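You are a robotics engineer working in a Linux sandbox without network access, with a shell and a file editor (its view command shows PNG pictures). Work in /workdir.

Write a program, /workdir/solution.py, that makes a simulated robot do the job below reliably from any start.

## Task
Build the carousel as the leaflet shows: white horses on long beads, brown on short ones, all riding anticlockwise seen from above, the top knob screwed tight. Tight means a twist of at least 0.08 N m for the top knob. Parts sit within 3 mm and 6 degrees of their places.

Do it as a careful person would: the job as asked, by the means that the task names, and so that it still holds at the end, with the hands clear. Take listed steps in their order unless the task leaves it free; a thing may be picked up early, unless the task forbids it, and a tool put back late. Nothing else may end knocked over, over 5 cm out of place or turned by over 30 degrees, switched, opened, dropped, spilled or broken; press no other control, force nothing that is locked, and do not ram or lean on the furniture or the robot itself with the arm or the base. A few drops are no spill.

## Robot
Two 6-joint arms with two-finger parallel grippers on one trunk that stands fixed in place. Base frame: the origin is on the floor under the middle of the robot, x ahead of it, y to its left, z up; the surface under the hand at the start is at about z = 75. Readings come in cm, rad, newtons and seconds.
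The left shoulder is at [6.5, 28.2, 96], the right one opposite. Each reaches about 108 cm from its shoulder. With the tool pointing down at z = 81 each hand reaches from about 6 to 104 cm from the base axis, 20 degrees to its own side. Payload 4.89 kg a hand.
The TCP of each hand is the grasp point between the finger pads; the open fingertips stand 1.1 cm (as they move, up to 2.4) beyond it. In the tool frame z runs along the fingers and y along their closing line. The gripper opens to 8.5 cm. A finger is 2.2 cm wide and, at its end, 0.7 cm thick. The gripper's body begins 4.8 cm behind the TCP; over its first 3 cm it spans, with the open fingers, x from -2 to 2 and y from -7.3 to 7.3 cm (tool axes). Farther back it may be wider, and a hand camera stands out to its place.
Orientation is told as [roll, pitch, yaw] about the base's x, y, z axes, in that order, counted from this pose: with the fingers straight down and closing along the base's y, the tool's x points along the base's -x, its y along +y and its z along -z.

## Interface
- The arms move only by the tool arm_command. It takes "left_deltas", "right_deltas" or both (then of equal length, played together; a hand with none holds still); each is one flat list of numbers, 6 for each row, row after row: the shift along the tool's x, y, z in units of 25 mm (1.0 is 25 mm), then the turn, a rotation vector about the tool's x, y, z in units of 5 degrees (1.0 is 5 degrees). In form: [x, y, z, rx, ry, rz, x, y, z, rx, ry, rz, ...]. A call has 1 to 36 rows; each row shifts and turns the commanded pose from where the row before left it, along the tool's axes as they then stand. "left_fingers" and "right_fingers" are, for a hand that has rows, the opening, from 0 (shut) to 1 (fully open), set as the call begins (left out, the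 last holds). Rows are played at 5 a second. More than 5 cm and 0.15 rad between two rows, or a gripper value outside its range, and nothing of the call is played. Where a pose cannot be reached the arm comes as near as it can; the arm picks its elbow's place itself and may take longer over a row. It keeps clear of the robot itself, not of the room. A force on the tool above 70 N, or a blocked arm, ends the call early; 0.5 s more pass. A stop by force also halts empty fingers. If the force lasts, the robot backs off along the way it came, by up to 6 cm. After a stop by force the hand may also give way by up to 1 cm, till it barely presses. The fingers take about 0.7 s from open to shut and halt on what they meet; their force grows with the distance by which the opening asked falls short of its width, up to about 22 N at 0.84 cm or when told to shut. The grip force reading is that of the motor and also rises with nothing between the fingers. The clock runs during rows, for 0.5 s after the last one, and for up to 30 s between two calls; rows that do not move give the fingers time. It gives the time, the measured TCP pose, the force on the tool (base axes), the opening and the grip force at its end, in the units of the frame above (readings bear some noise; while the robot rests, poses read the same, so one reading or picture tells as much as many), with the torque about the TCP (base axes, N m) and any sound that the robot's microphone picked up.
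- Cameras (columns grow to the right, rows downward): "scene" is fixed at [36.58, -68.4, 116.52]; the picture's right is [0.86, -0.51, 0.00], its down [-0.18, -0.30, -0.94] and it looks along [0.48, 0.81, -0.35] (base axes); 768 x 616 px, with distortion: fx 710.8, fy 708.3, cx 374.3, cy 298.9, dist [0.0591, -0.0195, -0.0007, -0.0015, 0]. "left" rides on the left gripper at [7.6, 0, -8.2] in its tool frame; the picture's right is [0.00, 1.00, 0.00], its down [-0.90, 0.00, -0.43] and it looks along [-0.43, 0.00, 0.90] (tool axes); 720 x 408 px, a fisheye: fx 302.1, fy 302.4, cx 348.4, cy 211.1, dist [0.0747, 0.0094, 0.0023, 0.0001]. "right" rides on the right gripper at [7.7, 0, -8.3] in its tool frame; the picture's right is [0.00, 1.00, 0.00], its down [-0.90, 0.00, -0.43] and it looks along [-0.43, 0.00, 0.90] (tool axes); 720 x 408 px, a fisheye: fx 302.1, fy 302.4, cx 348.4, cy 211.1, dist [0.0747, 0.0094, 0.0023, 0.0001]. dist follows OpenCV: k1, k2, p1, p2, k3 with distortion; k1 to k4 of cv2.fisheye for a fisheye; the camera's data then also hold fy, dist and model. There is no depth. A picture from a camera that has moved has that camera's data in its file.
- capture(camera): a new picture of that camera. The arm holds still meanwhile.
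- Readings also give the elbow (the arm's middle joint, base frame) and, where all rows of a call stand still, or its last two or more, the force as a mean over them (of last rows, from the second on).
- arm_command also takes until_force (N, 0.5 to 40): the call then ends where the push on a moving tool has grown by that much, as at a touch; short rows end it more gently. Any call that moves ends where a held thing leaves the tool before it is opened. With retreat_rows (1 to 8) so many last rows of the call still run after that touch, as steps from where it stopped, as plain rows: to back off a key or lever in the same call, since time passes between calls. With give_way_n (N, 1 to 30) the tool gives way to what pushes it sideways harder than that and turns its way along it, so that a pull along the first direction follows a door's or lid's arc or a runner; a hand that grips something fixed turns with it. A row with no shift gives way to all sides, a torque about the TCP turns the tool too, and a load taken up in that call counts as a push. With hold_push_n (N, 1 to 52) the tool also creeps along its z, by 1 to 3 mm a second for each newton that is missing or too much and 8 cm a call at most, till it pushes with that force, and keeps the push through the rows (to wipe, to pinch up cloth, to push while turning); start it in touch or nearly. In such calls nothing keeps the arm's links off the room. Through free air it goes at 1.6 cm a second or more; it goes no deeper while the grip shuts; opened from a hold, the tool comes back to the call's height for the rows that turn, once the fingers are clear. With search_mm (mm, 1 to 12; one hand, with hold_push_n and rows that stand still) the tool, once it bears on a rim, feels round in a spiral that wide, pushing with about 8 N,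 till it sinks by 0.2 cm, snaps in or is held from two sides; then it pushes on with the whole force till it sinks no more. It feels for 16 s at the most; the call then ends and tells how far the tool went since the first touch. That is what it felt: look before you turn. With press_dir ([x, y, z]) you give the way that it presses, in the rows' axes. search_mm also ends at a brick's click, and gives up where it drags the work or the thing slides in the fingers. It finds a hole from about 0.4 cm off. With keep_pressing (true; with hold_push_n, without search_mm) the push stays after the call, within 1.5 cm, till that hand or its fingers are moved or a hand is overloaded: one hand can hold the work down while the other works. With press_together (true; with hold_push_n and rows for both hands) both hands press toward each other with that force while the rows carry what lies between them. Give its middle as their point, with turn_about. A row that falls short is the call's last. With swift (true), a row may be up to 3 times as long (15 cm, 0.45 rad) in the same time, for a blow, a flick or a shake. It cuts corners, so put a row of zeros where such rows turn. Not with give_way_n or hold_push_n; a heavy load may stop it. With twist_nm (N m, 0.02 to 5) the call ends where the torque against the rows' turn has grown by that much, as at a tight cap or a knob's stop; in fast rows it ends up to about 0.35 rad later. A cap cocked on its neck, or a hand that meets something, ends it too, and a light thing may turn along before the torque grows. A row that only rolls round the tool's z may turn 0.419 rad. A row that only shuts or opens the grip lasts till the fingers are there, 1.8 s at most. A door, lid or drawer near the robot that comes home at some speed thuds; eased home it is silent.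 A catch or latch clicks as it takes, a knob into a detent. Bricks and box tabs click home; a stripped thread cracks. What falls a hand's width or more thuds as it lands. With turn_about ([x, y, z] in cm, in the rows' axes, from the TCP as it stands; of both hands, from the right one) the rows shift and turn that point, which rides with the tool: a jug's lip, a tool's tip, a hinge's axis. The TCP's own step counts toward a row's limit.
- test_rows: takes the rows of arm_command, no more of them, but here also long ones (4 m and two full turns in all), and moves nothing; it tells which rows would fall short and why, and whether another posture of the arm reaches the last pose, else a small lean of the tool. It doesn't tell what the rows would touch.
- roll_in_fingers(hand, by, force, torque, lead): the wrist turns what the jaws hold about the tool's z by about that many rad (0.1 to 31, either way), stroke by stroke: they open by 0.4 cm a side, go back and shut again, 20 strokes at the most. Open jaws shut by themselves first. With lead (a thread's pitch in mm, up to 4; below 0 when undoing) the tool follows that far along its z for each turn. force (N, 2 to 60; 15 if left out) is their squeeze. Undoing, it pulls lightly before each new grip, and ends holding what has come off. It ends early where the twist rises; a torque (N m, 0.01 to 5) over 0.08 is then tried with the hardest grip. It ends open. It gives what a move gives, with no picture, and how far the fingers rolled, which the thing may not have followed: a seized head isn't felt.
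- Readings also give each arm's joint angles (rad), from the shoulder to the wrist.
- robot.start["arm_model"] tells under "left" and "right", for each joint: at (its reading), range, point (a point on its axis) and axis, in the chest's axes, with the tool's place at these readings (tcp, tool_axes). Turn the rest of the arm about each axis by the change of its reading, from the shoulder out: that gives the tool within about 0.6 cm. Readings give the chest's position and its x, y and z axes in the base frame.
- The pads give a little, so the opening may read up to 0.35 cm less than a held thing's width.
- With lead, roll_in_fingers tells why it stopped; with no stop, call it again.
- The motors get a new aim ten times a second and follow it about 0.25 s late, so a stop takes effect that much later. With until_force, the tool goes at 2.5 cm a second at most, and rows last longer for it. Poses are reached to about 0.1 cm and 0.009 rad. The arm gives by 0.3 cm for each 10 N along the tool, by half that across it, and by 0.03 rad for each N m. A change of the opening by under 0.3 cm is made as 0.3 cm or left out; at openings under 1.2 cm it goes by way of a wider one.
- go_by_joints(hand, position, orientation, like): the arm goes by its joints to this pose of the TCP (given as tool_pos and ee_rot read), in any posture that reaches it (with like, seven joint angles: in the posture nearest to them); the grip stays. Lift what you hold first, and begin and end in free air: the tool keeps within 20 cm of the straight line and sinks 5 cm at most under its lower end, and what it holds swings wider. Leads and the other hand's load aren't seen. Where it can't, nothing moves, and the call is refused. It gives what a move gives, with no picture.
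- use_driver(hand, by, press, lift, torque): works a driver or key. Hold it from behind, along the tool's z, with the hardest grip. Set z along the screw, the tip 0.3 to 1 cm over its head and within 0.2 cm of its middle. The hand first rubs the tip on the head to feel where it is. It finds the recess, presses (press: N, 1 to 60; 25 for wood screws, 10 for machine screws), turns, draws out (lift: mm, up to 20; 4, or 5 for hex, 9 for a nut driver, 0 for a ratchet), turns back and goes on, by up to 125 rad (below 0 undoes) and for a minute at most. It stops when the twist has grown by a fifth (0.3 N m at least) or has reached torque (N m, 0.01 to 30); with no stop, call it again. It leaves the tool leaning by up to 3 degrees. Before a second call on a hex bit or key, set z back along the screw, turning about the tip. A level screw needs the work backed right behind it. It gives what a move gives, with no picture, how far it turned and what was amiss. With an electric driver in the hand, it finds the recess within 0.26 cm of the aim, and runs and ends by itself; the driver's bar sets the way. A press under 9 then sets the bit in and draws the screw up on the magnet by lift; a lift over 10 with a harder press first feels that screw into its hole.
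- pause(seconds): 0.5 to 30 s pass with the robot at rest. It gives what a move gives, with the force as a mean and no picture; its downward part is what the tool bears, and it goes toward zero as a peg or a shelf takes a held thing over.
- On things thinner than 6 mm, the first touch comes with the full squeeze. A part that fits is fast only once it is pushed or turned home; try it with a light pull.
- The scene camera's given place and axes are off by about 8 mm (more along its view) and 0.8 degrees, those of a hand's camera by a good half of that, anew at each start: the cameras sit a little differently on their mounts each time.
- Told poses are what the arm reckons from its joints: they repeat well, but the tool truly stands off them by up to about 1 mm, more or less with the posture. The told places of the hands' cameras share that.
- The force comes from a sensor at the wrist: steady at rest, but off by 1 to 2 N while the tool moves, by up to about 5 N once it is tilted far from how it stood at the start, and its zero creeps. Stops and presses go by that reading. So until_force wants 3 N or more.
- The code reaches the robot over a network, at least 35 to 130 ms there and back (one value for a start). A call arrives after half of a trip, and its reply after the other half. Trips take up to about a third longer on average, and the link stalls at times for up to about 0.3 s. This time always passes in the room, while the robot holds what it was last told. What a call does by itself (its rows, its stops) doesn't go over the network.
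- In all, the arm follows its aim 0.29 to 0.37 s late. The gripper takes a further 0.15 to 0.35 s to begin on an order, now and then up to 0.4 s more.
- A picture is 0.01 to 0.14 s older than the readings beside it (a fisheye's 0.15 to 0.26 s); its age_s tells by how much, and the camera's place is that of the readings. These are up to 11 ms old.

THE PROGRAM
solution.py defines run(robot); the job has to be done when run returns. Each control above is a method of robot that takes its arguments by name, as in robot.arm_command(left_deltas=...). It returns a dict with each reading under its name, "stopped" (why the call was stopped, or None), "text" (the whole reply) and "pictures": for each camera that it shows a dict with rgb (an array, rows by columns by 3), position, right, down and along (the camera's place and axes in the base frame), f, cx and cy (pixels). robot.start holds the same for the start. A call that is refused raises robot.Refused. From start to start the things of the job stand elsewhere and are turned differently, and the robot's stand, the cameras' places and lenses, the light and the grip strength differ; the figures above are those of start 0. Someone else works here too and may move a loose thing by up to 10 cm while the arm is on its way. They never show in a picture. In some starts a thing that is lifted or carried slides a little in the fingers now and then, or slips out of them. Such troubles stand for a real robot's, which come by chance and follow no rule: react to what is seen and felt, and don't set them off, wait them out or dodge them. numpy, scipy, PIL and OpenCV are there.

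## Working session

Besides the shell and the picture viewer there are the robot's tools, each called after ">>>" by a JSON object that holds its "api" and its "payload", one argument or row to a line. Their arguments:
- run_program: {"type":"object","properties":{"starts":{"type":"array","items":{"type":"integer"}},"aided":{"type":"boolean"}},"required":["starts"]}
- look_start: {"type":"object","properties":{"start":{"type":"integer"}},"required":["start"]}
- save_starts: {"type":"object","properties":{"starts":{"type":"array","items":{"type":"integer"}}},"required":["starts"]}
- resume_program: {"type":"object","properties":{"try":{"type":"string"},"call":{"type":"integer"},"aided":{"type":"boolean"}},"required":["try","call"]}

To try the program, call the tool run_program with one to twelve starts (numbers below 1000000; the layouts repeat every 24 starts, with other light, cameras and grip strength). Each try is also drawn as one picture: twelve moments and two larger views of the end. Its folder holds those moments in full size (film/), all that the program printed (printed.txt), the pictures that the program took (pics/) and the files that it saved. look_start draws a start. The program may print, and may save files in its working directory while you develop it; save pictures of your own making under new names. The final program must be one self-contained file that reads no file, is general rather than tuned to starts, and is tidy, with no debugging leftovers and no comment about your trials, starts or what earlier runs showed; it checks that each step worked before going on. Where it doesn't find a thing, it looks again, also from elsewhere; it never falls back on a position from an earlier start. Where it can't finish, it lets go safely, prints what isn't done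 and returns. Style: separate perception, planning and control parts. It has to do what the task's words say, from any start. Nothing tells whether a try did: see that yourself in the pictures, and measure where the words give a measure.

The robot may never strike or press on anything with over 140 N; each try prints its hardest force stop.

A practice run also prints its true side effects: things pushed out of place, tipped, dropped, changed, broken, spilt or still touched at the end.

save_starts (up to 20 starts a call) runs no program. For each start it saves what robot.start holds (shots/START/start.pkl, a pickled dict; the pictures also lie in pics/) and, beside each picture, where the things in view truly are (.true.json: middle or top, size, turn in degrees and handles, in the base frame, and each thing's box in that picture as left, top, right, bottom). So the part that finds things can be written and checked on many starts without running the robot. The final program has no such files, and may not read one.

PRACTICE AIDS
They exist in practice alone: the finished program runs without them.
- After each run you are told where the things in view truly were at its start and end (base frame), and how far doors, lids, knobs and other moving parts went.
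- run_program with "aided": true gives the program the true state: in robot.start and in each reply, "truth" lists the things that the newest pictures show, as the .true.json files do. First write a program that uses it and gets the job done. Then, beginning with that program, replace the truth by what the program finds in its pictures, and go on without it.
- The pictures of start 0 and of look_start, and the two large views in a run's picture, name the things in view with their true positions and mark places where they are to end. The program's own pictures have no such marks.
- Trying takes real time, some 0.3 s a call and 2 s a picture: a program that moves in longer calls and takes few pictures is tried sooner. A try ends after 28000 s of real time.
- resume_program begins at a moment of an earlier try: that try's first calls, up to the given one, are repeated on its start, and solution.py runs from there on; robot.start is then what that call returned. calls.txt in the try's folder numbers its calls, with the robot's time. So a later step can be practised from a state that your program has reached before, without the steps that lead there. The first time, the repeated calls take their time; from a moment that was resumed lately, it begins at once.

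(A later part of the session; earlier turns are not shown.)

View /workdir/runs/013_start12/film.png

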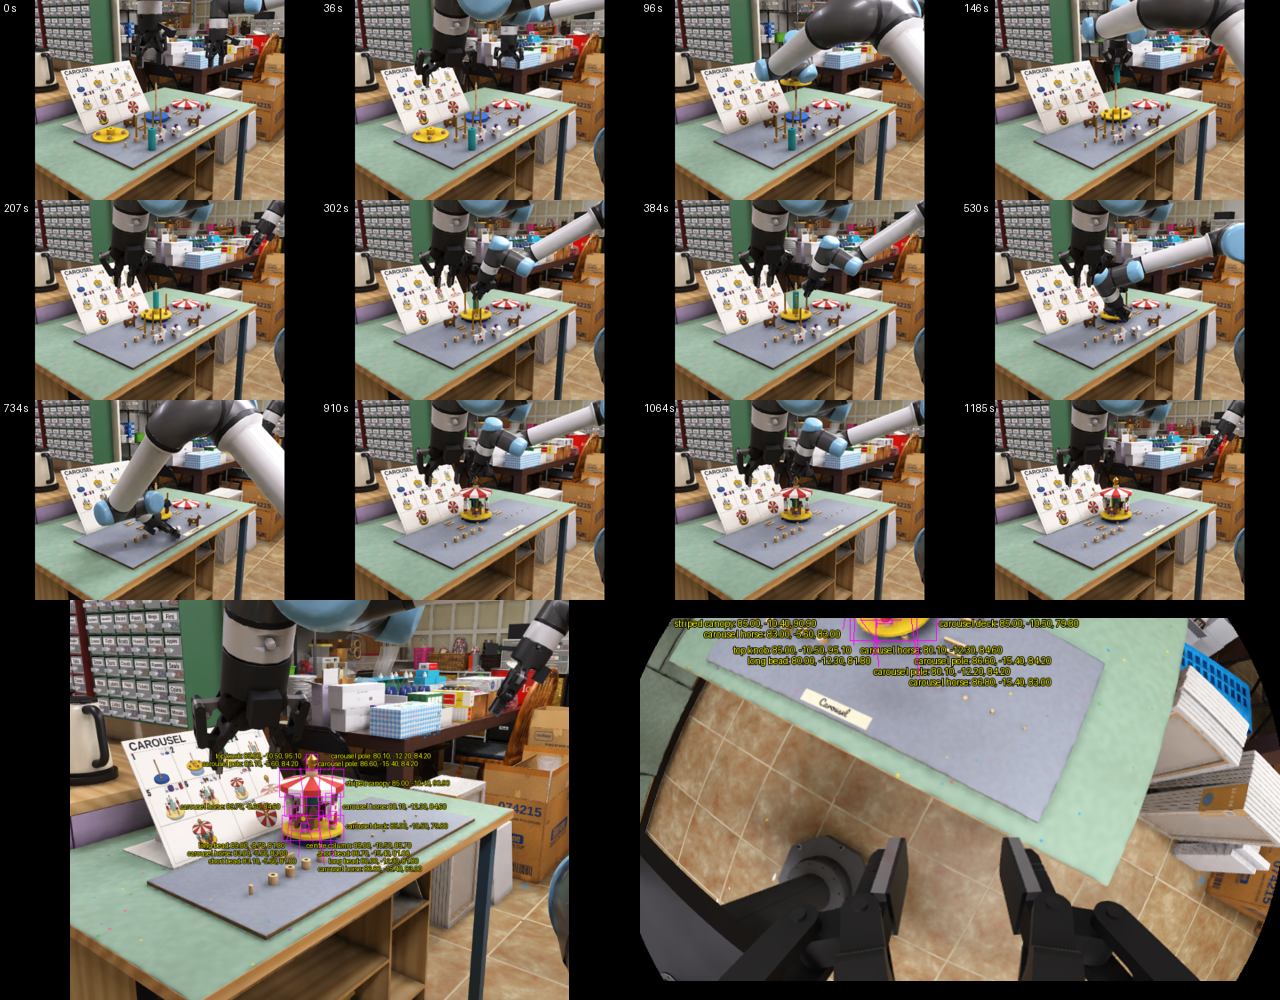

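```bash
cd /workdir && grep -v "^      \.\|cand\|sup 0.00 n 0" runs/013_start12/log.txt | cut -c1-175 | sed -n 11,330p
```

```text
leaflet [sup 0.81 n 783] [96.96  0.79 75.9 ] 0.8708002003182359
WORLD call 34 [ 84.96 -10.6   75.9 ] deck [86.5 16.9 77.6]; canopy [ 86.5 -38.2  78.1]; column [65.  15.4 80.1]; pole [74.   9.4 81.2]; pole [74.   4.4 81.2]; pole [74.  14.4 
WORLD call 34 [ 84.96 -10.6   75.9 ] deck [86.5 16.9 77.6]; canopy [ 86.5 -38.2  78.1]; column [65.  15.4 80.1]; pole [74.   9.4 81.2]; pole [74.   4.4 81.2]; pole [74.  14.4 
FETCH deck [86.52 16.86 77.6 ] left (-24, 50) w 3.2 open 4.7 cost 0.6 [0.  0.  4.5]
   LOOK 10 call 37 cpu 22 deck [86.5, 17.0, 77.6] y-90 t0 z75.9; pole [74.0, 14.5, 81.2] y-90 t0 z75.9; horse [87.4, 4.7, 78.7] y-125 t0 z75.9
   examine deck [sup 0.73 n 196] [-0.02 -0.02 -0.02]
LINE UP deck None (-51, 50) cost 1.3 open 4.5 [0.  0.  4.5] 4
   LOOK 11 call 44 cpu 23 deck [78.7, -2.8, 96.8] y-117 t0 z95.1; pole [74.0, -0.5, 81.2] y-90 t0 z75.9; pole [74.0, 4.5, 81.2] y-90 t0 z75.9
   held deck [sup 0.48 n 258] [-0.   -0.08 -0.12] [ 0.22  0.21 -0.  ]
   slid? [sup 0.47 n 258] [ 0.01 -0.09 -0.13] [ 0.14  0.22 -0.05]
   spindle [sup 0.38 n 41] [ 84.95 -10.61  94.1 ]
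   peck [ 0. -0.  0.] depth 1.36 [-0.   -0.01 -1.36]
   peck [ 0.09 -0.11  0.  ] depth 1.79 [ 0.   -0.   -1.79]
   home [-0.02  0.07 -0.12]
   LOOK 12 call 58 cpu 24 deck [85.0, -10.4, 79.8] y-117 t0 z78.1; bead [87.3, -22.2, 77.4] y12 t0 z75.9; bead [74.7, -4.0, 76.6] y121 t0 z75.9
   deck [sup 0.73 n 163] [ 84.94 -10.5   78.04] -0.27915216090651584
   seated deck [sup 0.76 n 164] [ 0.02 -0.03 -0.14] [-0.31  0.07 -0.08]
WORLD call 58 [ 84.94 -10.5   75.9 ] canopy [ 86.5 -38.2  78.1]; column [65.  15.4 80.1]; pole [74.   9.4 81.2]; pole [74.   4.4 81.2]; pole [74.  14.4 81.2]; pole [74.  -0.6 
FETCH column [65.03 15.39 80.11] left (156, 30) w 2.7 open 4.2 cost 0.2 [ 1.06 -0.47  4.35]
   LOOK 13 call 62 cpu 25 column [65.0, 15.5, 80.1] y-180 t0 z75.9; pole [74.0, 14.5, 81.2] y-90 t0 z75.9; horse [66.8, 8.8, 78.7] y-108 t0 z75.9
   examine column [sup 0.78 n 56] [0.03 0.01 0.01]
   near pole [sup 0.32 n 5]
LINE UP column None (-42, 30) cost 0.7 open 4.0 [-0.84  0.8   4.35] 4
   LOOK 14 call 70 cpu 25 
   held column [sup 0.67 n 62] [-0.08  0.03  0.13] [-0.16 -0.12 -0.01]
   spindle [sup 0.59 n 26] [ 84.92 -10.49  94.1 ]
   peck [ 0. -0.  0.] depth 1.80 [ 0.04 -0.04 -1.8 ]
   home [-0.03  0.06  0.53]
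   home [-0.03  0.07  0.15]
   LOOK 15 call 81 cpu 25 column [85.0, -10.3, 85.7] y-20 t0 z81.5; deck [85.0, -10.3, 79.8] y-117 t0 z78.1; pole [74.0, -0.5, 81.2] y-90 t0 z75.9
   seated column [sup 0.95 n 42] [0.09 0.03 0.13] [-0.   -0.36 -0.  ]
WORLD call 81 [ 84.92 -10.49  75.9 ] canopy [ 86.5 -38.2  78.1]; pole [74.   9.4 81.2]; pole [74.   4.4 81.2]; pole [74.  14.4 81.2]; pole [74.  -0.6 81.2]; white horse [64.9 
FETCH pole [74.02 14.39 81.2 ] left (-36, 30) w 0.8 open 2.3 cost 0.2 [-0.94  0.68  4.35]
   LOOK 16 call 84 cpu 27 pole [74.0, 14.5, 81.2] y-90 t0 z75.9; pole [74.0, 9.5, 81.2] y-90 t0 z75.9; horse [66.8, 8.8, 78.7] y-108 t0 z75.9
   examine pole [sup 0.84 n 14] [-0.01 -0.04 -0.  ]
LINE UP pole 2 (-49, 29) cost 0.6 open 2.2 [-0.76  0.85  4.35] 4
   LOOK 17 call 92 cpu 27 pole [77.3, -8.8, 86.8] y-102 t0 z81.5; column [85.0, -10.3, 85.7] y-20 t0 z81.5; deck [85.0, -10.3, 79.8] y-117 t0 z78.1
   held pole [sup 0.72 n 22] [-0.04  0.09 -0.14] [ 0.24 -0.1  -0.02]
   deck [sup 0.81 n 256] [ 84.95 -10.46  78.03] -0.006306739272320953
   peck [ 0. -0.  0.] depth 0.67 [-0.07  0.02 -0.67]
   home [-0.05  0.14 -0.05]
   LOOK 18 call 103 cpu 27 pole [79.9, -11.9, 84.2] y-99 t0 z78.9; column [85.0, -10.4, 85.7] y-21 t0 z81.5; deck [84.9, -10.4, 79.8] y-119 t0 z78.1
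   deck [sup 0.80 n 194] [ 84.9  -10.52  78.03] -1.528623963364724
   seated pole [sup 0.81 n 14] [-0.01 -0.   -0.01] [ 0.09  0.04 -0.  ]
DRAG 2 right (-12, 30) [28.82 28.82] 0.0 cost 0.5
   LOOK 19 call 108 cpu 29 pole [79.9, -11.9, 84.2] y-99 t0 z78.9; column [85.0, -10.4, 85.7] y-21 t0 z81.5; deck [84.9, -10.4, 79.8] y-119 t0 z78.1
   deck [sup 0.82 n 178] [ 84.88 -10.47  78.14] 0.20125367352028176
FETCH pole [74.01  9.39 81.19] left (-36, 30) w 0.8 open 2.3 cost 0.2 [-0.94  0.68  4.35]
   LOOK 20 call 120 cpu 30 pole [74.0, 9.5, 81.2] y-90 t0 z75.9; pole [74.0, 4.5, 81.2] y-90 t0 z75.9; horse [66.8, 8.8, 78.7] y-108 t0 z75.9
   examine pole [sup 0.87 n 14] [-0.   -0.04 -0.  ]
   near white horse [sup 0.40 n 20]
LINE UP pole 1 (-39, 29) cost 0.3 open 2.2 [-0.88  0.72  4.35] 4
   LOOK 21 call 128 cpu 30 pole [78.0, -3.9, 86.7] y-93 t0 z81.4; pole [74.0, -0.5, 81.2] y-90 t0 z75.9; column [85.0, -10.4, 85.7] y7 t0 z81.5
   held pole [sup 0.63 n 24] [-0.07  0.04 -0.15] [ 0.26 -0.08  0.02]
   deck [sup 0.82 n 247] [ 84.94 -10.61  78.03] -1.2272832203622046
   peck [ 0. -0.  0.] depth 0.65 [-0.06  0.04 -0.65]
   home [-0.13  0.15  0.05]
   LOOK 22 call 139 cpu 31 pole [81.4, -6.6, 84.2] y-90 t0 z78.9; column [84.9, -10.4, 85.7] y7 t0 z81.5; pole [81.2, -14.0, 84.2] y-99 t0 z78.9
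   deck [sup 0.78 n 195] [ 84.92 -10.51  78.03] 0.31113302853773767
   seated pole [sup 0.67 n 14] [ 0.01 -0.    0.  ] [0.01 0.12 0.  ]
DRAG 2 right (-12, 30) [-89.02 -89.02] 0.0 cost 0.5
   LOOK 23 call 144 cpu 32 pole [81.2, -14.0, 84.2] y-99 t0 z78.9; column [84.9, -10.4, 85.7] y7 t0 z81.5; pole [81.4, -6.6, 84.2] y-90 t0 z78.9
   deck [sup 0.81 n 165] [ 84.89 -10.45  78.14] 0.011455262172565603
FETCH pole [74.01  4.44 81.19] left (-36, 30) w 0.8 open 2.3 cost 0.2 [-0.94  0.68  4.35]
   LOOK 24 call 156 cpu 33 pole [74.0, 4.5, 81.2] y-90 t0 z75.9; pole [74.0, -0.5, 81.2] y-90 t0 z75.9; horse [66.8, 8.8, 78.7] y-108 t0 z75.9
   examine pole [sup 0.86 n 14] [-0.04 -0.08 -0.  ]
LINE UP pole 3 (-8, 30) cost 0.9 open 2.2 [-1.14  0.16  4.35] 4
   LOOK 25 call 165 cpu 34 pole [77.2, -13.2, 86.8] y-62 t0 z81.5; pole [81.2, -6.8, 84.2] y-98 t0 z78.9; column [85.0, -10.3, 85.7] y-80 t0 z81.5
   held pole [sup 0.65 n 24] [-0.02  0.01 -0.15] [ 0.31 -0.18  0.01]
   deck [sup 0.78 n 242] [ 85.   -10.51  78.02] 1.0628979116217476
   peck [ 0. -0.  0.] depth 0.66 [-0.01 -0.04 -0.66]
   home [-0.15  0.2  -0.02]
   LOOK 26 call 176 cpu 34 pole [81.3, -14.0, 84.2] y-59 t0 z78.9; column [85.0, -10.3, 85.7] y-82 t0 z81.5; pole [81.4, -6.6, 84.2] y-101 t0 z78.9
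   deck [sup 0.82 n 184] [ 84.98 -10.5   78.02] -2.363261750905151
   seated pole [sup 0.81 n 14] [ 0.   -0.03 -0.05] [-0.09  0.    0.  ]
DRAG 3 right (-12, 30) [-89.5 -89.5] 0.0 cost 0.5
   LOOK 27 call 182 cpu 35 pole [81.3, -14.0, 84.2] y-59 t0 z78.9; column [85.0, -10.3, 85.7] y-82 t0 z81.5; pole [81.4, -6.6, 84.2] y-101 t0 z78.9
   deck [sup 0.83 n 166] [ 84.94 -10.4   78.14] 0.1338594392379414
FETCH pole [73.97 -0.58 81.21] right (0, 30) w 0.8 open 2.3 cost 0.2 [-1.16 -0.    4.35]
   LOOK 28 call 192 cpu 36 pole [74.0, -0.5, 81.2] y-90 t0 z75.9; bead [74.7, -4.0, 76.6] y121 t0 z75.9; horse [65.0, 0.7, 78.7] y162 t0 z75.9
   examine pole [sup 0.83 n 14] [-0.06 -0.02 -0.  ]
LINE UP pole 0 (-9, 30) cost 0.2 open 2.2 [-1.16  0.16  4.35] 4
   LOOK 29 call 200 cpu 36 pole [77.3, -13.4, 86.8] y-99 t1 z81.4; pole [81.3, -6.7, 84.2] y-59 t0 z78.9; column [85.0, -10.3, 85.7] y-170 t0 z81.5
   held pole [sup 0.65 n 24] [ 0.01 -0.05  0.01] [ 0.67 -0.11 -0.  ]
   deck [sup 0.72 n 239] [ 84.95 -10.45  78.15] 1.0316021241165985
   peck [ 0. -0.  0.] depth 0.69 [-0.01 -0.07 -0.69]
   home [-0.11  0.11  0.03]
   LOOK 30 call 211 cpu 36 pole [81.3, -14.0, 84.2] y-99 t0 z78.9; column [85.0, -10.3, 85.7] y-171 t0 z81.5; pole [81.3, -6.7, 84.2] y-60 t0 z78.9
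   deck [sup 0.81 n 173] [ 84.91 -10.39  78.14] -1.3217849371704151
   seated pole [sup 0.86 n 14] [ 0.    0.   -0.02] [-0.02  0.05 -0.  ]
WORLD call 211 [ 84.91 -10.39  75.9 ] canopy [ 86.5 -38.2  78.1]; white horse [64.9  0.7 78.7]; white horse [66.8  8.8 78.7]; brown horse [87.4  4.6 78.7]; brown horse [ 65.7 
FETCH short bead [71.06 -8.16 76.6 ] right (-24, 38) w 1.8 open 3.3 cost 0.8 [-1.34  0.6   4.25]
   LOOK 31 call 214 cpu 37 bead [71.1, -8.1, 76.6] y114 t0 z75.9; bead [74.7, -4.0, 76.6] y121 t0 z75.9; horse [65.8, -14.7, 78.7] y-155 t0 z75.9
   examine short bead [sup 0.86 n 48] [-0.08  0.   -0.  ]
LINE UP short bead 3 (-3, 38) cost 1.4 open 3.2 [-1.46  0.06  4.26] 4
   LOOK 32 call 222 cpu 37 bead [77.8, -6.5, 91.6] y137 t2 z90.8; pole [81.3, -6.7, 84.2] y-60 t0 z78.9; column [85.0, -10.3, 85.7] y-171 t0 z81.5
   held short bead [sup 0.92 n 53] [-0.04 -0.05 -0.21] [ 0.63 -0.48  0.  ]
   deck [sup 0.79 n 181] [ 84.93 -10.4   78.13] 0.12259199653337659
   pole [sup 0.70 n 12] [81.22 -6.76 89.5 ] lean [-0.01 -0.02]
   peck [ 0. -0.  0.] depth 0.72 [ 0.06 -0.01 -0.72]
   home [-0.17  0.08  0.18]
   LOOK 33 call 233 cpu 38 pole [81.3, -6.6, 84.2] y-59 t0 z78.9; bead [81.3, -6.6, 81.0] y138 t0 z80.3; column [85.0, -10.3, 85.7] y-171 t0 z81.5
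   deck [sup 0.76 n 182] [ 84.92 -10.41  78.15] -0.03473895244108465
   seated short bead [sup 0.80 n 32] [-0.02  0.05 -0.05] [-0.25  0.28  0.  ]
FETCH long bead [ 73.94 -35.62  77.4 ] right (-24, 38) w 1.8 open 3.3 cost 0.9 [-1.34  0.6   4.25]
   LOOK 34 call 236 cpu 38 bead [74.0, -35.5, 77.4] y-90 t0 z75.9; knob [74.0, -41.5, 77.8] y-90 t0 z75.9; canopy [86.5, -38.0, 78.1] y-90 t0 z75.9
   examine long bead [sup 0.80 n 46] [-0.06  0.03 -0.01]
LINE UP long bead 0 (-9, 38) cost 1.4 open 3.1 [-1.44  0.22  4.26] 4
   LOOK 35 call 244 cpu 38 bead [77.9, -13.5, 92.5] y-77 t0 z91.0; pole [81.3, -14.0, 84.2] y-99 t0 z78.9; column [85.0, -10.3, 85.7] y-171 t0 z81.5
   held long bead [sup 0.86 n 56] [-0.12 -0.07 -0.12] [-0.5   0.13  0.01]
   deck [sup 0.76 n 157] [ 84.94 -10.42  78.13] 0.3935744176023407
   pole [sup 0.71 n 12] [ 81.24 -14.1   89.5 ] lean [-0.06  0.03]
   peck [ 0. -0.  0.] depth 0.69 [ 0.07  0.02 -0.69]
   home [-0.2  0.2  0.2]
   LOOK 36 call 255 cpu 39 pole [81.3, -14.0, 84.2] y-99 t0 z78.9; bead [81.2, -14.0, 81.8] y-77 t0 z80.3; column [85.0, -10.3, 85.7] y-173 t0 z81.5
   deck [sup 0.70 n 158] [ 84.92 -10.42  78.15] -1.5590868875040544
   seated long bead [sup 0.73 n 33] [ 0.   -0.03 -0.07] [ 0.42 -0.06  0.  ]
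DRAG 1 right (60, 30) [-89.02 -89.02] 0.0 cost 0.6
   LOOK 37 call 259 cpu 41 pole [88.6, -14.1, 84.2] y92 t0 z78.9; column [85.0, -10.3, 85.7] y-173 t0 z81.5; pole [81.3, -14.0, 84.2] y-99 t0 z78.9
   deck [sup 0.80 n 130] [ 85.   -10.45  78.13] 0.039332037774139315
FETCH short bead [74.67 -4.05 76.61] right (-84, 38) w 1.8 open 3.3 cost 1.1 [0.  0.  4.5]
   LOOK 38 call 270 cpu 41 bead [74.7, -4.0, 76.6] y121 t0 z75.9; bead [81.3, -6.7, 81.8] y-165 t0 z80.3; pole [81.3, -6.7, 84.2] y172 t0 z78.9
   examine short bead [sup 0.78 n 45] [-0.05  0.02 -0.  ]
LINE UP short bead 1 (-9, 38) cost 1.6 open 3.1 [-1.45  0.23  4.25] 4
   LOOK 39 call 279 cpu 41 bead [77.9, -13.3, 91.8] y-166 t0 z91.1; pole [81.4, -14.0, 84.2] y92 t0 z78.9; column [85.0, -10.4, 85.7] y99 t0 z81.5
   held short bead [sup 0.82 n 44] [-0.07  0.08 -0.15] [-0.18 -0.09  0.01]
   deck [sup 0.75 n 156] [ 84.96 -10.39  78.13] 0.41191258869743513
   pole [sup 0.72 n 12] [ 81.28 -14.06  89.5 ] lean [-0.01  0.01]
   peck [ 0. -0.  0.] depth 0.68 [-0.05 -0.03 -0.68]
   home [-0.3   0.25  0.39]
   home [ 0.01  0.01 -0.22]
   LOOK 40 call 292 cpu 42 pole [81.4, -14.1, 84.2] y92 t3 z78.9; bead [81.3, -14.0, 81.0] y-166 t0 z80.3; column [85.0, -10.4, 85.7] y98 t0 z81.5
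   deck [sup 0.65 n 162] [ 84.91 -10.42  78.14] -1.3150744374664587
   seated short bead [sup 0.83 n 35] [ 0.03 -0.03 -0.07] [-0.21 -0.68  0.  ]
DRAG 2 right (60, 30) [-88.82 -88.82] 0.0 cost 0.6
   LOOK 41 call 296 cpu 44 pole [88.6, -14.1, 84.2] y79 t0 z78.9; column [85.0, -10.4, 85.7] y98 t0 z81.5; pole [81.4, -14.1, 84.2] y92 t3 z78.9
   deck [sup 0.75 n 122] [ 84.99 -10.41  78.13] 0.42225935158150846
FETCH long bead [ 87.24 -22.29  77.4 ] right (24, 38) w 1.8 open 3.3 cost 1.1 [-1.34 -0.6   4.25]
   LOOK 42 call 306 cpu 44 bead [87.3, -22.2, 77.4] y12 t0 z75.9; bead [88.7, -13.9, 81.0] y-44 t0 z80.3; pole [88.7, -13.9, 84.2] y125 t0 z78.9
   examine long bead [sup 0.77 n 52] [-0.02 -0.   -0.01]
LINE UP long bead 2 (28, 37) cost 1.5 open 3.1 [-1.28 -0.68  4.26] 4
   LOOK 43 call 314 cpu 44 bead [78.6, -15.7, 92.1] y14 t1 z90.6; pole [81.4, -14.1, 84.2] y79 t0 z78.9; column [84.9, -10.4, 85.7] y11 t0 z81.5
   held long bead [sup 0.89 n 54] [ 0.01 -0.06 -0.18] [-0.11 -0.13  0.  ]
   deck [sup 0.69 n 147] [ 84.9  -10.45  78.13] 0.5769441552939226
   pole [sup 0.73 n 12] [ 81.25 -14.23  89.5 ] lean [-0.06 -0.  ]
   peck [0. 0. 0.] depth 0.65 [ 0.01  0.02 -0.65]
   home [ 0.03  0.06 -0.11]
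   LOOK 44 call 322 cpu 45 pole [81.5, -14.0, 84.2] y81 t1 z78.9; bead [81.4, -14.0, 81.8] y10 t0 z80.3; column [84.9, -10.4, 85.7] y11 t0 z81.5
   deck [sup 0.63 n 148] [ 84.88 -10.46  78.15] -0.22661345514700298
   seated long bead [sup 0.76 n 30] [ 0.09  0.06 -0.07] [-0.56  0.95 -0.  ]
WORLD call 322 [ 84.88 -10.46  75.9 ] canopy [ 86.5 -38.2  78.1]; white horse [64.9  0.7 78.7]; white horse [66.8  8.8 78.7]; brown horse [87.4  4.6 78.7]; brown horse [ 65.7 
FETCH brown horse [87.42  4.57 78.71] left (-35, 50) w 5.1 open 6.6 cost 0.8 [-2.84  1.96  2.89]
   LOOK 45 call 326 cpu 45 horse [87.4, 4.7, 78.7] y-125 t0 z75.9; bead [88.5, -6.5, 81.8] y108 t0 z80.3; bead [81.1, -6.8, 81.0] y108 t0 z80.3
   examine brown horse [sup 0.83 n 250] [-0.02 -0.03 -0.02]
LINE UP brown horse 1 (-44, 50) cost 0.5 open 6.5 [-2.47  2.38  2.91] 4
   LOOK 46 call 334 cpu 45 horse [78.7, -4.5, 93.5] y-134 t0 z90.7; pole [81.1, -6.8, 84.2] y7 t0 z78.9; column [84.9, -10.4, 85.7] y11 t0 z81.5
   held brown horse [sup 0.85 n 240] [ 0.01  0.09 -0.1 ] [ 0.17  0.03 -0.03]
   deck [sup 0.66 n 88] [ 85.   -10.54  78.04] 0.17802085899184739
   pole [sup 0.59 n 30] [81.11 -6.88 89.5 ] lean [-0.12  0.07]
   peck [ 0. -0.  0.] depth 0.71 [ 0.03  0.05 -0.71]
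   home [-0.09  0.24 -0.03]
   LOOK 47 call 343 cpu 45 pole [81.1, -6.5, 84.2] y1 t3 z78.9; horse [81.0, -6.7, 83.0] y-134 t0 z80.2; bead [81.1, -6.7, 81.0] y108 t0 z80.3
   deck [sup 0.67 n 180] [ 84.96 -10.53  78.03] -0.02467381094411103
   seated brown horse [sup 0.80 n 236] [-0.06  0.19 -0.14] [-0.02 -0.25 -0.5 ]
FETCH white horse [66.78  8.79 78.71] right (-18, 50) w 5.1 open 6.6 cost 1.1 [-3.29  1.04  2.89]
   LOOK 48 call 348 cpu 46 horse [66.7, 8.8, 78.7] y-108 t0 z75.9; horse [65.0, 0.7, 78.7] y162 t0 z75.9; bead [81.1, -6.7, 81.0] y108 t0 z80.3
   examine white horse [sup 0.80 n 260] [-0.11 -0.04  0.02]
LINE UP white horse 2 (47, 50) cost 0.9 open 6.5 [-2.37 -2.5   2.89] 4
   LOOK 49 call 357 cpu 46 horse [79.4, -16.6, 93.5] y-44 t2 z90.6; pole [81.4, -14.0, 84.2] y81 t1 z78.9; column [84.9, -10.4, 85.7] y11 t0 z81.5
   held white horse [sup 0.79 n 268] [ 0.13 -0.05  0.25] [ 0.17 -2.28 -0.25]
   deck [sup 0.60 n 72] [ 84.94 -10.41  78.11] 0.7997783495120375
   pole [sup 0.51 n 29] [ 81.46 -14.1   89.5 ] lean [0.05 0.13]
   peck [0. 0. 0.] depth 0.70 [-0.04  0.04 -0.7 ]
   home [0.03 0.11 0.08]
   LOOK 50 call 368 cpu 47 horse [81.6, -14.0, 84.6] y-42 t0 z81.8; pole [81.5, -14.0, 84.2] y80 t2 z78.9; bead [81.4, -14.0, 81.8] y10 t0 z80.3
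   deck [sup 0.70 n 152] [ 84.97 -10.44  78.14] -1.0066815460202911
   seated white horse [sup 0.80 n 265] [0.07 0.08 0.2 ] [-0.05  0.11  1.08]
DRAG 0 left (-60, 30) [88.78 88.78] 0.0 cost 0.8
   LOOK 51 call 372 cpu 48 pole [88.5, -6.6, 84.2] y85 t0 z78.9; column [85.0, -10.4, 85.7] y12 t0 z81.5; bead [88.5, -6.5, 81.8] y108 t0 z80.3
   deck [sup 0.82 n 78] [ 84.96 -10.45  78.06] -0.46720816676993543
FETCH white horse [64.94  0.72 78.71] left (-108, 50) w 5.1 open 6.6 cost 1.1 [1.06 3.28 2.89]
   LOOK 52 call 382 cpu 48 horse [65.0, 0.7, 78.7] y162 t0 z75.9; bead [81.3, -6.6, 81.8] y-164 t0 z80.3; pole [81.3, -6.6, 84.2] y85 t0 z78.9
   examine white horse [sup 0.56 n 248] [ 0.06 -0.02 -0.  ]
LINE UP white horse 0 (-46, 50) cost 0.6 open 6.5 [-2.37  2.48  2.91] 4
   LOOK 53 call 390 cpu 48 horse [79.1, -4.3, 93.6] y-136 t1 z90.8; pole [81.3, -6.6, 84.2] y85 t0 z78.9; bead [81.3, -6.6, 81.8] y-164 t0 z80.3
   held white horse [sup 0.59 n 250] [ 0.05  0.18 -0.01] [ 0.   -0.67 -0.61]
   slid? [sup 0.59 n 250] [ 0.05  0.18 -0.01] [ 0.02 -0.6  -0.58]
   deck [sup 0.65 n 82] [ 84.98 -10.6   78.05] -0.6193637712046448
   pole [sup 0.35 n 24] [81.34 -6.71 89.5 ] lean [-0.05  0.12]
   peck [ 0. -0.  0.] depth 0.79 [ 0.03 -0.01 -0.79]
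   home [-0.03  0.13  0.04]
   LOOK 54 call 399 cpu 49 horse [81.3, -6.7, 84.6] y-134 t0 z81.8; pole [81.3, -6.6, 84.2] y85 t0 z78.9; bead [81.3, -6.6, 81.8] y-164 t0 z80.3
   deck [sup 0.64 n 151] [ 84.96 -10.57  78.04] -0.43684693753410503
   seated white horse [sup 0.76 n 236] [-0.04  0.08 -0.06] [-0.04 -0.03  2.32]
DRAG 3 left (-60, 30) [91.84 91.84] 0.0 cost 0.9
   LOOK 55 call 402 cpu 50 pole [88.7, -6.8, 84.2] y-148 t0 z78.9; column [85.0, -10.4, 85.7] y98 t0 z81.5; horse [81.3, -6.7, 84.6] y-134 t0 z81.8
   deck [sup 0.76 n 63] [ 84.92 -10.54  78.06] 0.022143511608467992
FETCH brown horse [ 65.74 -14.73  78.71] left (-65, 50) w 5.1 open 6.6 cost 1.1 [-1.47  3.12  2.89]
   LOOK 56 call 412 cpu 50 horse [65.8, -14.7, 78.7] y-155 t0 z75.9; bead [81.1, -14.0, 81.8] y-76 t0 z80.3; pole [81.1, -14.0, 84.2] y175 t1 z78.9
   examine brown horse [sup 0.86 n 250] [ 0.   -0.04 -0.02]
LINE UP brown horse 3 (-46, 50) cost 0.6 open 6.5 [-2.39  2.46  2.91] 4
   LOOK 57 call 420 cpu 51 horse [79.0, -4.4, 93.7] y-136 t2 z90.8; pole [81.3, -6.7, 84.2] y-148 t0 z78.9; column [84.9, -10.4, 85.7] y-172 t0 z81.5
   held brown horse [sup 0.81 n 250] [0.09 0.05 0.02] [-0.03 -2.12 -0.05]
   deck [sup 0.53 n 66] [ 84.97 -10.62  78.07] 0.571220249085301
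   pole [sup 0.36 n 24] [81.22 -6.75 89.5 ] lean [-0.08  0.19]
   peck [ 0. -0.  0.] depth 0.64 [-0.01 -0.04 -0.64]
   home [-0.02  0.2   0.03]
   LOOK 58 call 431 cpu 51 pole [81.2, -6.7, 84.2] y-148 t0 z78.9; horse [81.2, -6.7, 83.0] y-135 t0 z80.2; bead [81.3, -6.7, 81.0] y134 t0 z80.3
   deck [sup 0.57 n 156] [ 84.95 -10.55  78.03] -0.4670818482541399
   seated brown horse [sup 0.80 n 236] [-0.02  0.11 -0.13] [-0.1  -0.26  0.27]
WORLD call 431 [ 84.95 -10.55  75.9 ] canopy [ 86.5 -38.2  78.1]; knob [ 74.  -41.7  77.8]
FETCH canopy [ 86.47 -38.18  78.08] right (-24, 30) w 2.8 open 4.3 cost 0.5 [-1.06  0.47  4.35]
   LOOK 59 call 436 cpu 51 canopy [86.5, -38.0, 78.1] y-90 t0 z75.9; knob [74.0, -41.5, 77.8] y-90 t0 z75.9; pole [88.4, -14.3, 84.2] y178 t3 z78.9
   examine canopy [sup 0.69 n 134] [-0.08  0.1   0.08]
LINE UP canopy None (-3, 30) cost 0.7 open 4.1 [-1.16  0.07  4.35] 4
   LOOK 60 call 444 cpu 52 canopy [75.0, -9.8, 97.4] y-69 t0 z95.1; horse [81.2, -14.0, 84.6] y-47 t0 z81.8; pole [81.3, -6.7, 84.2] y-148 t0 z78.9
   held canopy [sup 0.70 n 142] [-0.05 -0.09  0.15] [-0.02  0.28 -0.  ]
   spindle [sup 0.48 n 49] [ 84.99 -10.5   94.1 ]
   peck [ 0. -0.  0.] depth 1.82 [-0.02 -0.02 -1.82]
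   home [-0.06  0.12  0.24]
   LOOK 61 call 455 cpu 52 canopy [85.0, -10.4, 90.9] y-70 t0 z88.7; column [84.9, -10.4, 85.7] y-173 t0 z81.5; horse [81.2, -14.0, 84.6] y-47 t0 z81.8
   seated canopy [sup 0.76 n 126] [-0.05  0.05  0.21] [-0.07  0.01  0.  ]
WORLD call 455 [ 84.99 -10.5   75.9 ] knob [ 74.  -41.7  77.8]
FETCH knob [ 73.95 -41.69  77.81] right (168, 30) w 2.8 open 4.3 cost 0.3 [ 1.14 -0.24  4.35]
   LOOK 62 call 459 cpu 52 knob [74.0, -41.5, 77.8] y-90 t0 z75.9; bead [81.1, -14.0, 81.8] y-76 t0 z80.3; pole [81.1, -14.0, 84.2] y175 t1 z78.9
   examine knob [sup 0.83 n 54] [ 0.06  0.16 -0.02]
LINE UP knob None (33, 30) cost 0.3 open 4.2 [-0.99 -0.62  4.35] 4
   LOOK 63 call 467 cpu 52 knob [81.9, -12.5, 97.0] y135 t0 z95.1; canopy [85.0, -10.4, 90.9] y-70 t0 z88.7; column [84.9, -10.4, 85.7] y-173 t0 z81.5
   held knob [sup 0.75 n 72] [ 0.18  0.07 -0.06] [ 0.28 -0.99  0.02]
   spindle [sup 0.76 n 134] [ 84.95 -10.48  94.22]
   peck [0. 0. 0.] depth 0.31 [-0.03  0.01 -0.31]
   home [ 0.06 -0.03 -0.08]
   LOOK 64 call 477 cpu 53 knob [85.0, -10.4, 95.7] y135 t0 z93.8; canopy [85.0, -10.4, 90.9] y-70 t0 z88.7; column [85.0, -10.4, 85.7] y-173 t0 z81.5
   seated knob [sup 0.76 n 53] [-0.01 -0.02 -0.17] [-0.09  0.3  -0.  ]
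WORLD call 477 [ 84.95 -10.48  75.9 ] 
   LOOK 65 call 480 cpu 53 knob [85.0, -10.4, 95.7] y135 t0 z93.8; canopy [85.0, -10.4, 90.9] y-70 t0 z88.7; column [85.0, -10.4, 85.7] y-173 t0 z81.5
   spindle [sup 0.74 n 138] [ 84.95 -10.45  94.22]
   stroke height 96.66 press 2.7 [-0.03, -0.07, 0.01] [np.float64(0.01)]
   TWIST [-0.07 -0.06 -0.08 -0.09 -0.08 -0.09 -0.05 -0.06] [-0.09 -0.09 -0.1  -0.11 -0.1  -0.1 ] 0.02333333333333333
   stroke height 96.66 press 2.3 [-0.05, -0.05, 0.06] False
   stroke height 96.61 press 2.2 [-0.02, -0.05, 0.01] False
   stroke height 96.61 press 2.7 [0.0, -0.09, 0.02] False
   stroke height 96.63 press 2.7 [-0.02, -0.07, 0.03] False
   stroke height 96.59 press 2.4 [-0.04, -0.1, 0.02] False
   stroke height 96.55 press 2.6 [-0.04, -0.09, 0.0] False
   stroke height 96.54 press 2.4 [-0.03, -0.11, 0.04] False
   stroke height 96.56 press 2.9 [-0.05, -0.08, 0.02] False
   stroke height 96.55 press 2.7 [-0.04, -0.07, 0.03] False
   stroke height 96.52 press 2.6 [-0.04, -0.07, 0.02] False
   stroke height 96.51 press 2.3 [-0.02, -0.1, 0.04] False
   stroke height 96.50 press 2.5 [-0.02, -0.1, 0.03] False
   stroke height 96.47 press 2.7 [-0.03, -0.09, 0.01] False
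   stroke height 96.46 press 2.1 [-0.03, -0.09, 0.01] True
   TWIST [0.16 0.11 0.04 0.02 0.15 0.1  0.19 0.13] [-0.11 -0.1  -0.1  -0.11 -0.1  -0.08] 0.205
WORLD call 612 [ 84.95 -10.45  75.9 ] 
```

```bash
cd /workdir && grep "^      \." runs/013_start12/log.txt | cut -c7-190 | awk -F'[. ]' '{n=$2+0; if ((n>=35&&n<=117)||(n>=262&&n<=292)) print}'
```

```text
.35 l t 78.0 n 16 [85.5  17.35 83.9 ] e [-0.04  0.06 -0.01] F [-0.2 -0.7 -0.1] 0.08 w 4.72 left_fing  
.38 l t 80.2 n 1 [85.5  17.32 83.89] e [-0.01  0.05 -0.  ] F [ 0.1 -0.5 -0.3] 0.05 w 4.72   
.39 l t 82.7 n 9 [85.52 17.33 79.4 ] e [0.01 0.06 0.01] F [ 0.1 -0.7 -0.1] 0.06 w 4.72 until_for  
.40 l t 84.8 n 1 [85.49 17.31 79.4 ] e [-0.02  0.04  0.01] F [-0.4 -0.6 -0.3] 0.01 w 3.15 left_fing  
.41 l t 86.1 n 3 [85.45 17.31 81.98] e [-0.06  0.04 -0.01] F [-0.1 -0.6 -1.4] 0.05 w 3.15   
.42 l t 89.1 n 11 [77.94 -2.07 98.63] e [-0.07 -0.02  0.02] F [-0.3  0.  -1.7] 0.0 w 3.15   
.45 l t 94.2 n 11 [84.08 -9.64 98.34] e [-0.13  0.01  0.02] F [-0.5 -0.3 -0.8] 0.05 w 3.15   
.46 l t 95.0 n 1 [84.08 -9.68 97.96] e [-0.13 -0.03 -0.01] F [ 0.1 -0.2 -1.3] 0.01 w 3.15   
.47 l t 95.9 n 1 [84.19 -9.59 97.94] e [-0.15  0.03 -0.04] F [-0.6 -0.7 -1.2] 0.1 w 3.15   
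.48 l t 96.8 n 1 [84.24 -9.68 98.  ] e [-0.13 -0.   -0.02] F [-0.3 -0.7 -0.9] 0.05 w 3.15   
.49 l t 97.7 n 1 [84.23 -9.68 98.01] e [-0.11 -0.03  0.02] F [-0.5 -0.4 -1. ] 0.06 w 3.15   
.50 l t 101.8 n 18 [84.2  -9.64 96.36] e [-0.14  0.01  0.42] F [-0.6 -1.  -1.1] 0.06 w 3.15 until_for stopped in row 18 (left hand): the force on the tool changed by as muc 
.51 l t 102.6 n 1 [84.21 -9.63 98.04] e [0.01 0.01 0.07] F [-0.7 -0.3 -1.4] 0.07 w 3.15   
.52 l t 103.5 n 1 [84.29 -9.74 97.97] e [-0.01  0.02 -0.  ] F [-0.6 -0.3 -1.2] 0.05 w 3.15   
.53 l t 107.8 n 18 [84.21 -9.67 95.94] e [-0.09  0.09  0.02] F [-0.4 -0.6 -0.9] 0.04 w 3.15 until_for  
.54 l t 115.3 n 34 [84.19 -9.58 81.6 ] e [-0.02  0.07  0.08] F [ 2.  -2.7  1.9] 0.04 w 3.15 until_for  
.55 l t 117.4 n 1 [84.19 -9.58 81.6 ] e [-0.02  0.07  0.08] F [-0.5 -0.3  0.1] 0.06 w 4.55 left_fing  
.56 l t 118.9 n 4 [84.12 -9.51 86.08] e [-0.09  0.14  0.06] F [-0.5 -0.4 -0.6] 0.05 w 4.55   
.60 l t 130.4 n 42 [66.8  14.79 88.56] e [0.04 0.17 0.25] F [0.7 0.9 1. ] 0.08 w 4.17 left_fing  
.63 l t 132.7 n 1 [66.86 14.87 88.59] e [0.07 0.24 0.27] F [0.3 1.1 1.2] 0.09 w 4.17   
.64 l t 135.2 n 9 [65.8  15.33 84.24] e [0.07 0.22 0.27] F [0.7 0.8 1.7] 0.08 w 4.17 until_for  
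.65 l t 136.1 n 1 [65.7  15.1  83.94] e [0.05 0.22 0.23] F [0.4 1.1 1.5] 0.1 w 4.17   
.66 l t 137.6 n 1 [65.7  15.11 83.95] e [0.05 0.23 0.24] F [0.5 1.2 1.5] 0.1 w 2.59 left_fing  
.67 l t 138.9 n 3 [65.71 15.14 86.55] e [0.06 0.26 0.24] F [0.6 0.6 0.3] 0.04 w 2.59   
.68 l t 145.9 n 31 [ 81.6   -7.48 103.33] e [-0.07  0.04  0.2 ] F [-0.4 -0.3 -0.7] 0.0 w 2.59   
.71 l t 148.2 n 2 [ 84.29  -9.84 102.71] e [-0.06  0.11  0.11] F [-0.6 -0.3 -0.3] 0.02 w 2.59   
.72 l t 149.1 n 1 [ 84.32  -9.86 102.38] e [-0.03  0.09  0.13] F [-0.2 -0.3 -0.3] 0.0 w 2.59   
.73 l t 149.9 n 1 [ 84.34  -9.98 102.3 ] e [-0.05  0.1   0.17] F [-0.1 -0.1 -0.2] 0.0 w 2.59   
.74 l t 154.2 n 18 [ 84.38 -10.02 100.2 ] e [-0.01  0.06  0.12] F [-0.2 -0.5 -0.6] 0.02 w 2.59 until_for  
.75 l t 159.4 n 27 [84.32 -9.89 89.93] e [-0.03  0.06  0.73] F [ 2.1 -2.6 -0.3] 0.0 w 2.59 until_for stopped in row 23 (left hand): the force on the tool changed by as muc 
.76 l t 160.3 n 1 [84.29 -9.85 90.21] e [-0.08  0.09 -0.02] F [ 1.3 -2.4 -2. ] 0.03 w 2.59   
.77 l t 162.6 n 7 [84.38 -9.93 89.55] e [-0.03  0.07  0.35] F [ 0.1 -1.1  0.3] 0.0 w 2.59 until_for stopped in row 7 (left hand): the force on the tool changed by as much 
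.78 l t 163.9 n 1 [84.29 -9.86 89.57] e [-0.09  0.07  0.02] F [ 0.  -0.6  0. ] 0.02 w 3.99 left_fing  
.79 l t 165.4 n 4 [83.48 -9.08 93.89] e [-0.06  0.05 -0.01] F [-0.2 -0.2 -0.4] -0.01 w 3.99   
.82 l t 171.8 n 17 [72.41 15.61 86.71] e [-0.05  0.1   0.16] F [ 0.  -0.4  0. ] 0.01 w 2.27 left_fing  
.85 l t 174.1 n 1 [72.38 15.62 86.69] e [-0.08  0.14  0.14] F [-0.1 -0.5  0.3] 0.02 w 2.27   
.86 l t 176.6 n 9 [73.3  14.9  82.42] e [-0.1   0.11  0.22] F [ 0.  -0.3  0. ] 0.0 w 2.27 until_for  
.87 l t 177.5 n 1 [73.41 14.78 82.15] e [-0.09  0.09  0.16] F [ 0.2 -0.1  0. ] -0.02 w 2.27   
.88 l t 179.0 n 1 [73.4  14.78 82.15] e [-0.1   0.09  0.16] F [0.  0.1 0.3] -0.03 w 0.8 left_fing  
.89 l t 180.3 n 3 [73.4  14.78 84.76] e [-0.1   0.09  0.17] F [-0.3 -0.4 -0.8] 0.02 w 0.8   
.90 l t 185.0 n 20 [76.77 -8.42 87.76] e [-0.05  0.09  0.21] F [-0.3 -0.5  0.3] 0.02 w 0.8   
.93 l t 187.6 n 3 [ 79.46 -11.43  87.37] e [-0.08  0.13  0.15] F [-0.1  0.   0.3] -0.03 w 0.8   
.94 l t 188.4 n 1 [ 79.47 -11.42  86.97] e [-0.07  0.14  0.1 ] F [ 0.1  0.  -0.3] -0.02 w 0.8   
.95 l t 189.3 n 1 [ 79.54 -11.65  86.87] e [-0.1   0.07  0.1 ] F [-0.2 -0.1 -0.1] -0.01 w 0.8   
.96 l t 190.2 n 1 [ 79.63 -11.59  86.87] e [-0.03  0.06  0.1 ] F [-0.2 -0.3 -0.1] 0.0 w 0.8   
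.97 l t 191.1 n 1 [ 79.47 -11.57  86.87] e [-0.13  0.08  0.09] F [-0.3  0.  -0.2] 0.0 w 0.8   
.98 l t 193.4 n 8 [ 79.52 -11.54  85.95] e [-0.08  0.11  0.12] F [0.5 0.7 0. ] -0.01 w 0.8 until_for  
.99 l t 195.5 n 7 [ 79.49 -11.42  85.24] e [-0.05  0.14  0.15] F [ 0.8 -0.2  0. ] 0.01 w 0.8 until_for  
.100 l t 197.0 n 1 [ 79.47 -11.44  85.23] e [-0.07  0.12  0.14] F [-0.4 -0.2  0.1] 0.03 w 2.24 left_fing  
.101 l t 198.4 n 4 [ 78.67 -10.58  89.58] e [-0.12  0.13  0.14] F [-0.5 -0.2 -0.5] 0.0 w 2.24   
.104 l t 206.7 n 25 [ 53.09  39.11 108.44] e [0.09 0.11 0.44] F [ 0.3 -0.6  0.1] 0.01 w 2.24   
.106 r t 216.8 n 44 [ 78.07 -11.45  93.8 ] e [0.04 0.12 0.05] F [0.5 1.1 0.3] -0.09 w 2.27 right_fin  
.109 r t 218.9 n 1 [ 78.07 -11.47  93.81] e [0.06 0.07 0.06] F [0.4 1.1 0.3] -0.09 w 2.27   
.110 r t 221.4 n 9 [ 79.13 -11.7   89.55] e [-0.02  0.08  0.14] F [0.5 0.9 0.2] -0.07 w 2.27 until_for  
.111 r t 222.3 n 1 [ 79.21 -11.74  89.35] e [0.04 0.12 0.09] F [0.5 1.  0.1] -0.08 w 2.27   
.112 r t 223.8 n 1 [ 79.21 -11.74  89.35] e [0.04 0.12 0.09] F [0.6 1.  0.1] -0.09 w 0.8 right_fin  
.113 r t 226.1 n 8 [ 80.48 -13.97  89.36] e [0.   0.11 0.1 ] F [0.4 1.1 0. ] -0.08 w 0.8 until_for  
.114 r t 227.3 n 1 [ 80.48 -13.97  89.35] e [0.   0.11 0.09] F [0.5 0.9 0. ] -0.07 w 2.31 right_fin  
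.115 r t 228.8 n 4 [ 79.33 -13.71  93.71] e [-0.01  0.12  0.1 ] F [ 0.4  1.  -0.1] -0.09 w 2.31   
.117 r t 239.9 n 44 [ 53.04 -39.03 107.99] e [ 0.04 -0.03 -0.01] F [1.1 0.8 0.2] -0.03 w 2.31   
.262 r t 501.4 n 1 [ 88.22 -14.78  89.42] e [-0.21  0.2   0.46] F [1.1 0.6 0.2] 0.02 w 2.27   
.263 r t 502.9 n 1 [ 88.22 -14.79  89.42] e [-0.21  0.19  0.46] F [1.1 0.7 0.6] 0.02 w 0.8 right_fin  
.264 r t 508.2 n 23 [ 80.97 -14.72  89.44] e [-0.17  0.2   0.48] F [ 1.3 -0.1  0.3] 0.04 w 0.8 until_for  
.265 r t 509.5 n 1 [ 80.96 -14.72  89.44] e [-0.18  0.2   0.48] F [1.5 0.4 0.3] 0.04 w 2.31 right_fin  
.266 r t 510.9 n 4 [ 80.31 -15.71  93.75] e [-0.25  0.22  0.44] F [ 1.2  0.3 -0.1] 0.03 w 2.31   
.268 r t 520.8 n 41 [74.42 -2.98 83.78] e [-0.16  0.15  0.51] F [-0.9  0.8  0.4] 0.07 w 3.33 right_fin  
.271 r t 522.9 n 1 [74.3  -2.9  83.79] e [-0.23  0.22  0.53] F [-0.8  0.7  0.4] 0.06 w 3.33   
.272 r t 525.4 n 9 [74.35 -2.93 79.29] e [-0.18  0.19  0.53] F [-1.   0.5  0.2] 0.08 w 3.33 until_for  
.273 r t 526.3 n 1 [74.54 -3.   78.77] e [-0.16  0.3   0.53] F [-1.   1.  -0.1] 0.08 w 3.33   
.274 r t 527.2 n 1 [74.53 -3.14 78.81] e [-0.16  0.28  0.58] F [-0.8  0.8  0.3] 0.05 w 3.33   
.275 r t 528.7 n 1 [74.54 -3.14 78.81] e [-0.15  0.28  0.58] F [-0.7  1.1  0.3] 0.03 w 1.68 right_fin  
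.276 r t 530.0 n 3 [74.5  -3.15 81.41] e [-0.19  0.27  0.58] F [-0.5  0.9 -0.2] 0.03 w 1.68   
.277 r t 535.3 n 23 [ 77.02 -13.21  93.91] e [-0.14  0.2   0.5 ] F [0.9 1.4 0.5] -0.14 w 1.68   
.280 r t 537.7 n 2 [ 80.35 -13.67  93.63] e [-0.16  0.21  0.47] F [0.4 1.3 0.4] -0.13 w 1.68   
.281 r t 538.6 n 1 [ 80.34 -13.66  93.31] e [-0.17  0.22  0.5 ] F [0.7 1.5 0.2] -0.15 w 1.68   
.282 r t 539.5 n 1 [ 80.49 -13.83  92.81] e [-0.18  0.27  0.5 ] F [0.3 1.8 0.3] -0.17 w 1.68   
.283 r t 540.4 n 1 [ 80.55 -13.9   92.81] e [-0.13  0.26  0.5 ] F [0.6 1.7 0.3] -0.17 w 1.68   
.284 r t 541.2 n 1 [ 80.54 -13.9   92.8 ] e [-0.09  0.24  0.49] F [0.5 1.5 0.4] -0.15 w 1.68   
.285 r t 543.5 n 8 [ 80.45 -13.91  91.88] e [-0.18  0.23  0.52] F [0.8 1.5 0.3] -0.15 w 1.68 until_for  
.286 r t 548.6 n 22 [ 80.22 -13.64  83.75] e [-0.3   0.25  0.59] F [0.7 1.5 0.5] -0.16 w 1.68 until_for  
.287 r t 549.5 n 1 [ 80.23 -13.63  84.04] e [ 0.08  0.01 -0.01] F [0.8 1.6 0.1] -0.18 w 1.68   
.288 r t 551.6 n 7 [ 80.46 -13.88  83.14] e [ 0.01  0.01 -0.02] F [0.6 1.5 0.6] -0.14 w 1.68 until_for  
.289 r t 553.1 n 1 [ 80.47 -13.88  83.14] e [ 0.02  0.01 -0.02] F [0.8 1.8 0.4] -0.17 w 3.08 right_fin  
.290 r t 554.5 n 4 [ 79.05 -13.7   87.37] e [ 0.05 -0.04 -0.05] F [0.8 1.4 0. ] -0.16 w 3.08   
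```

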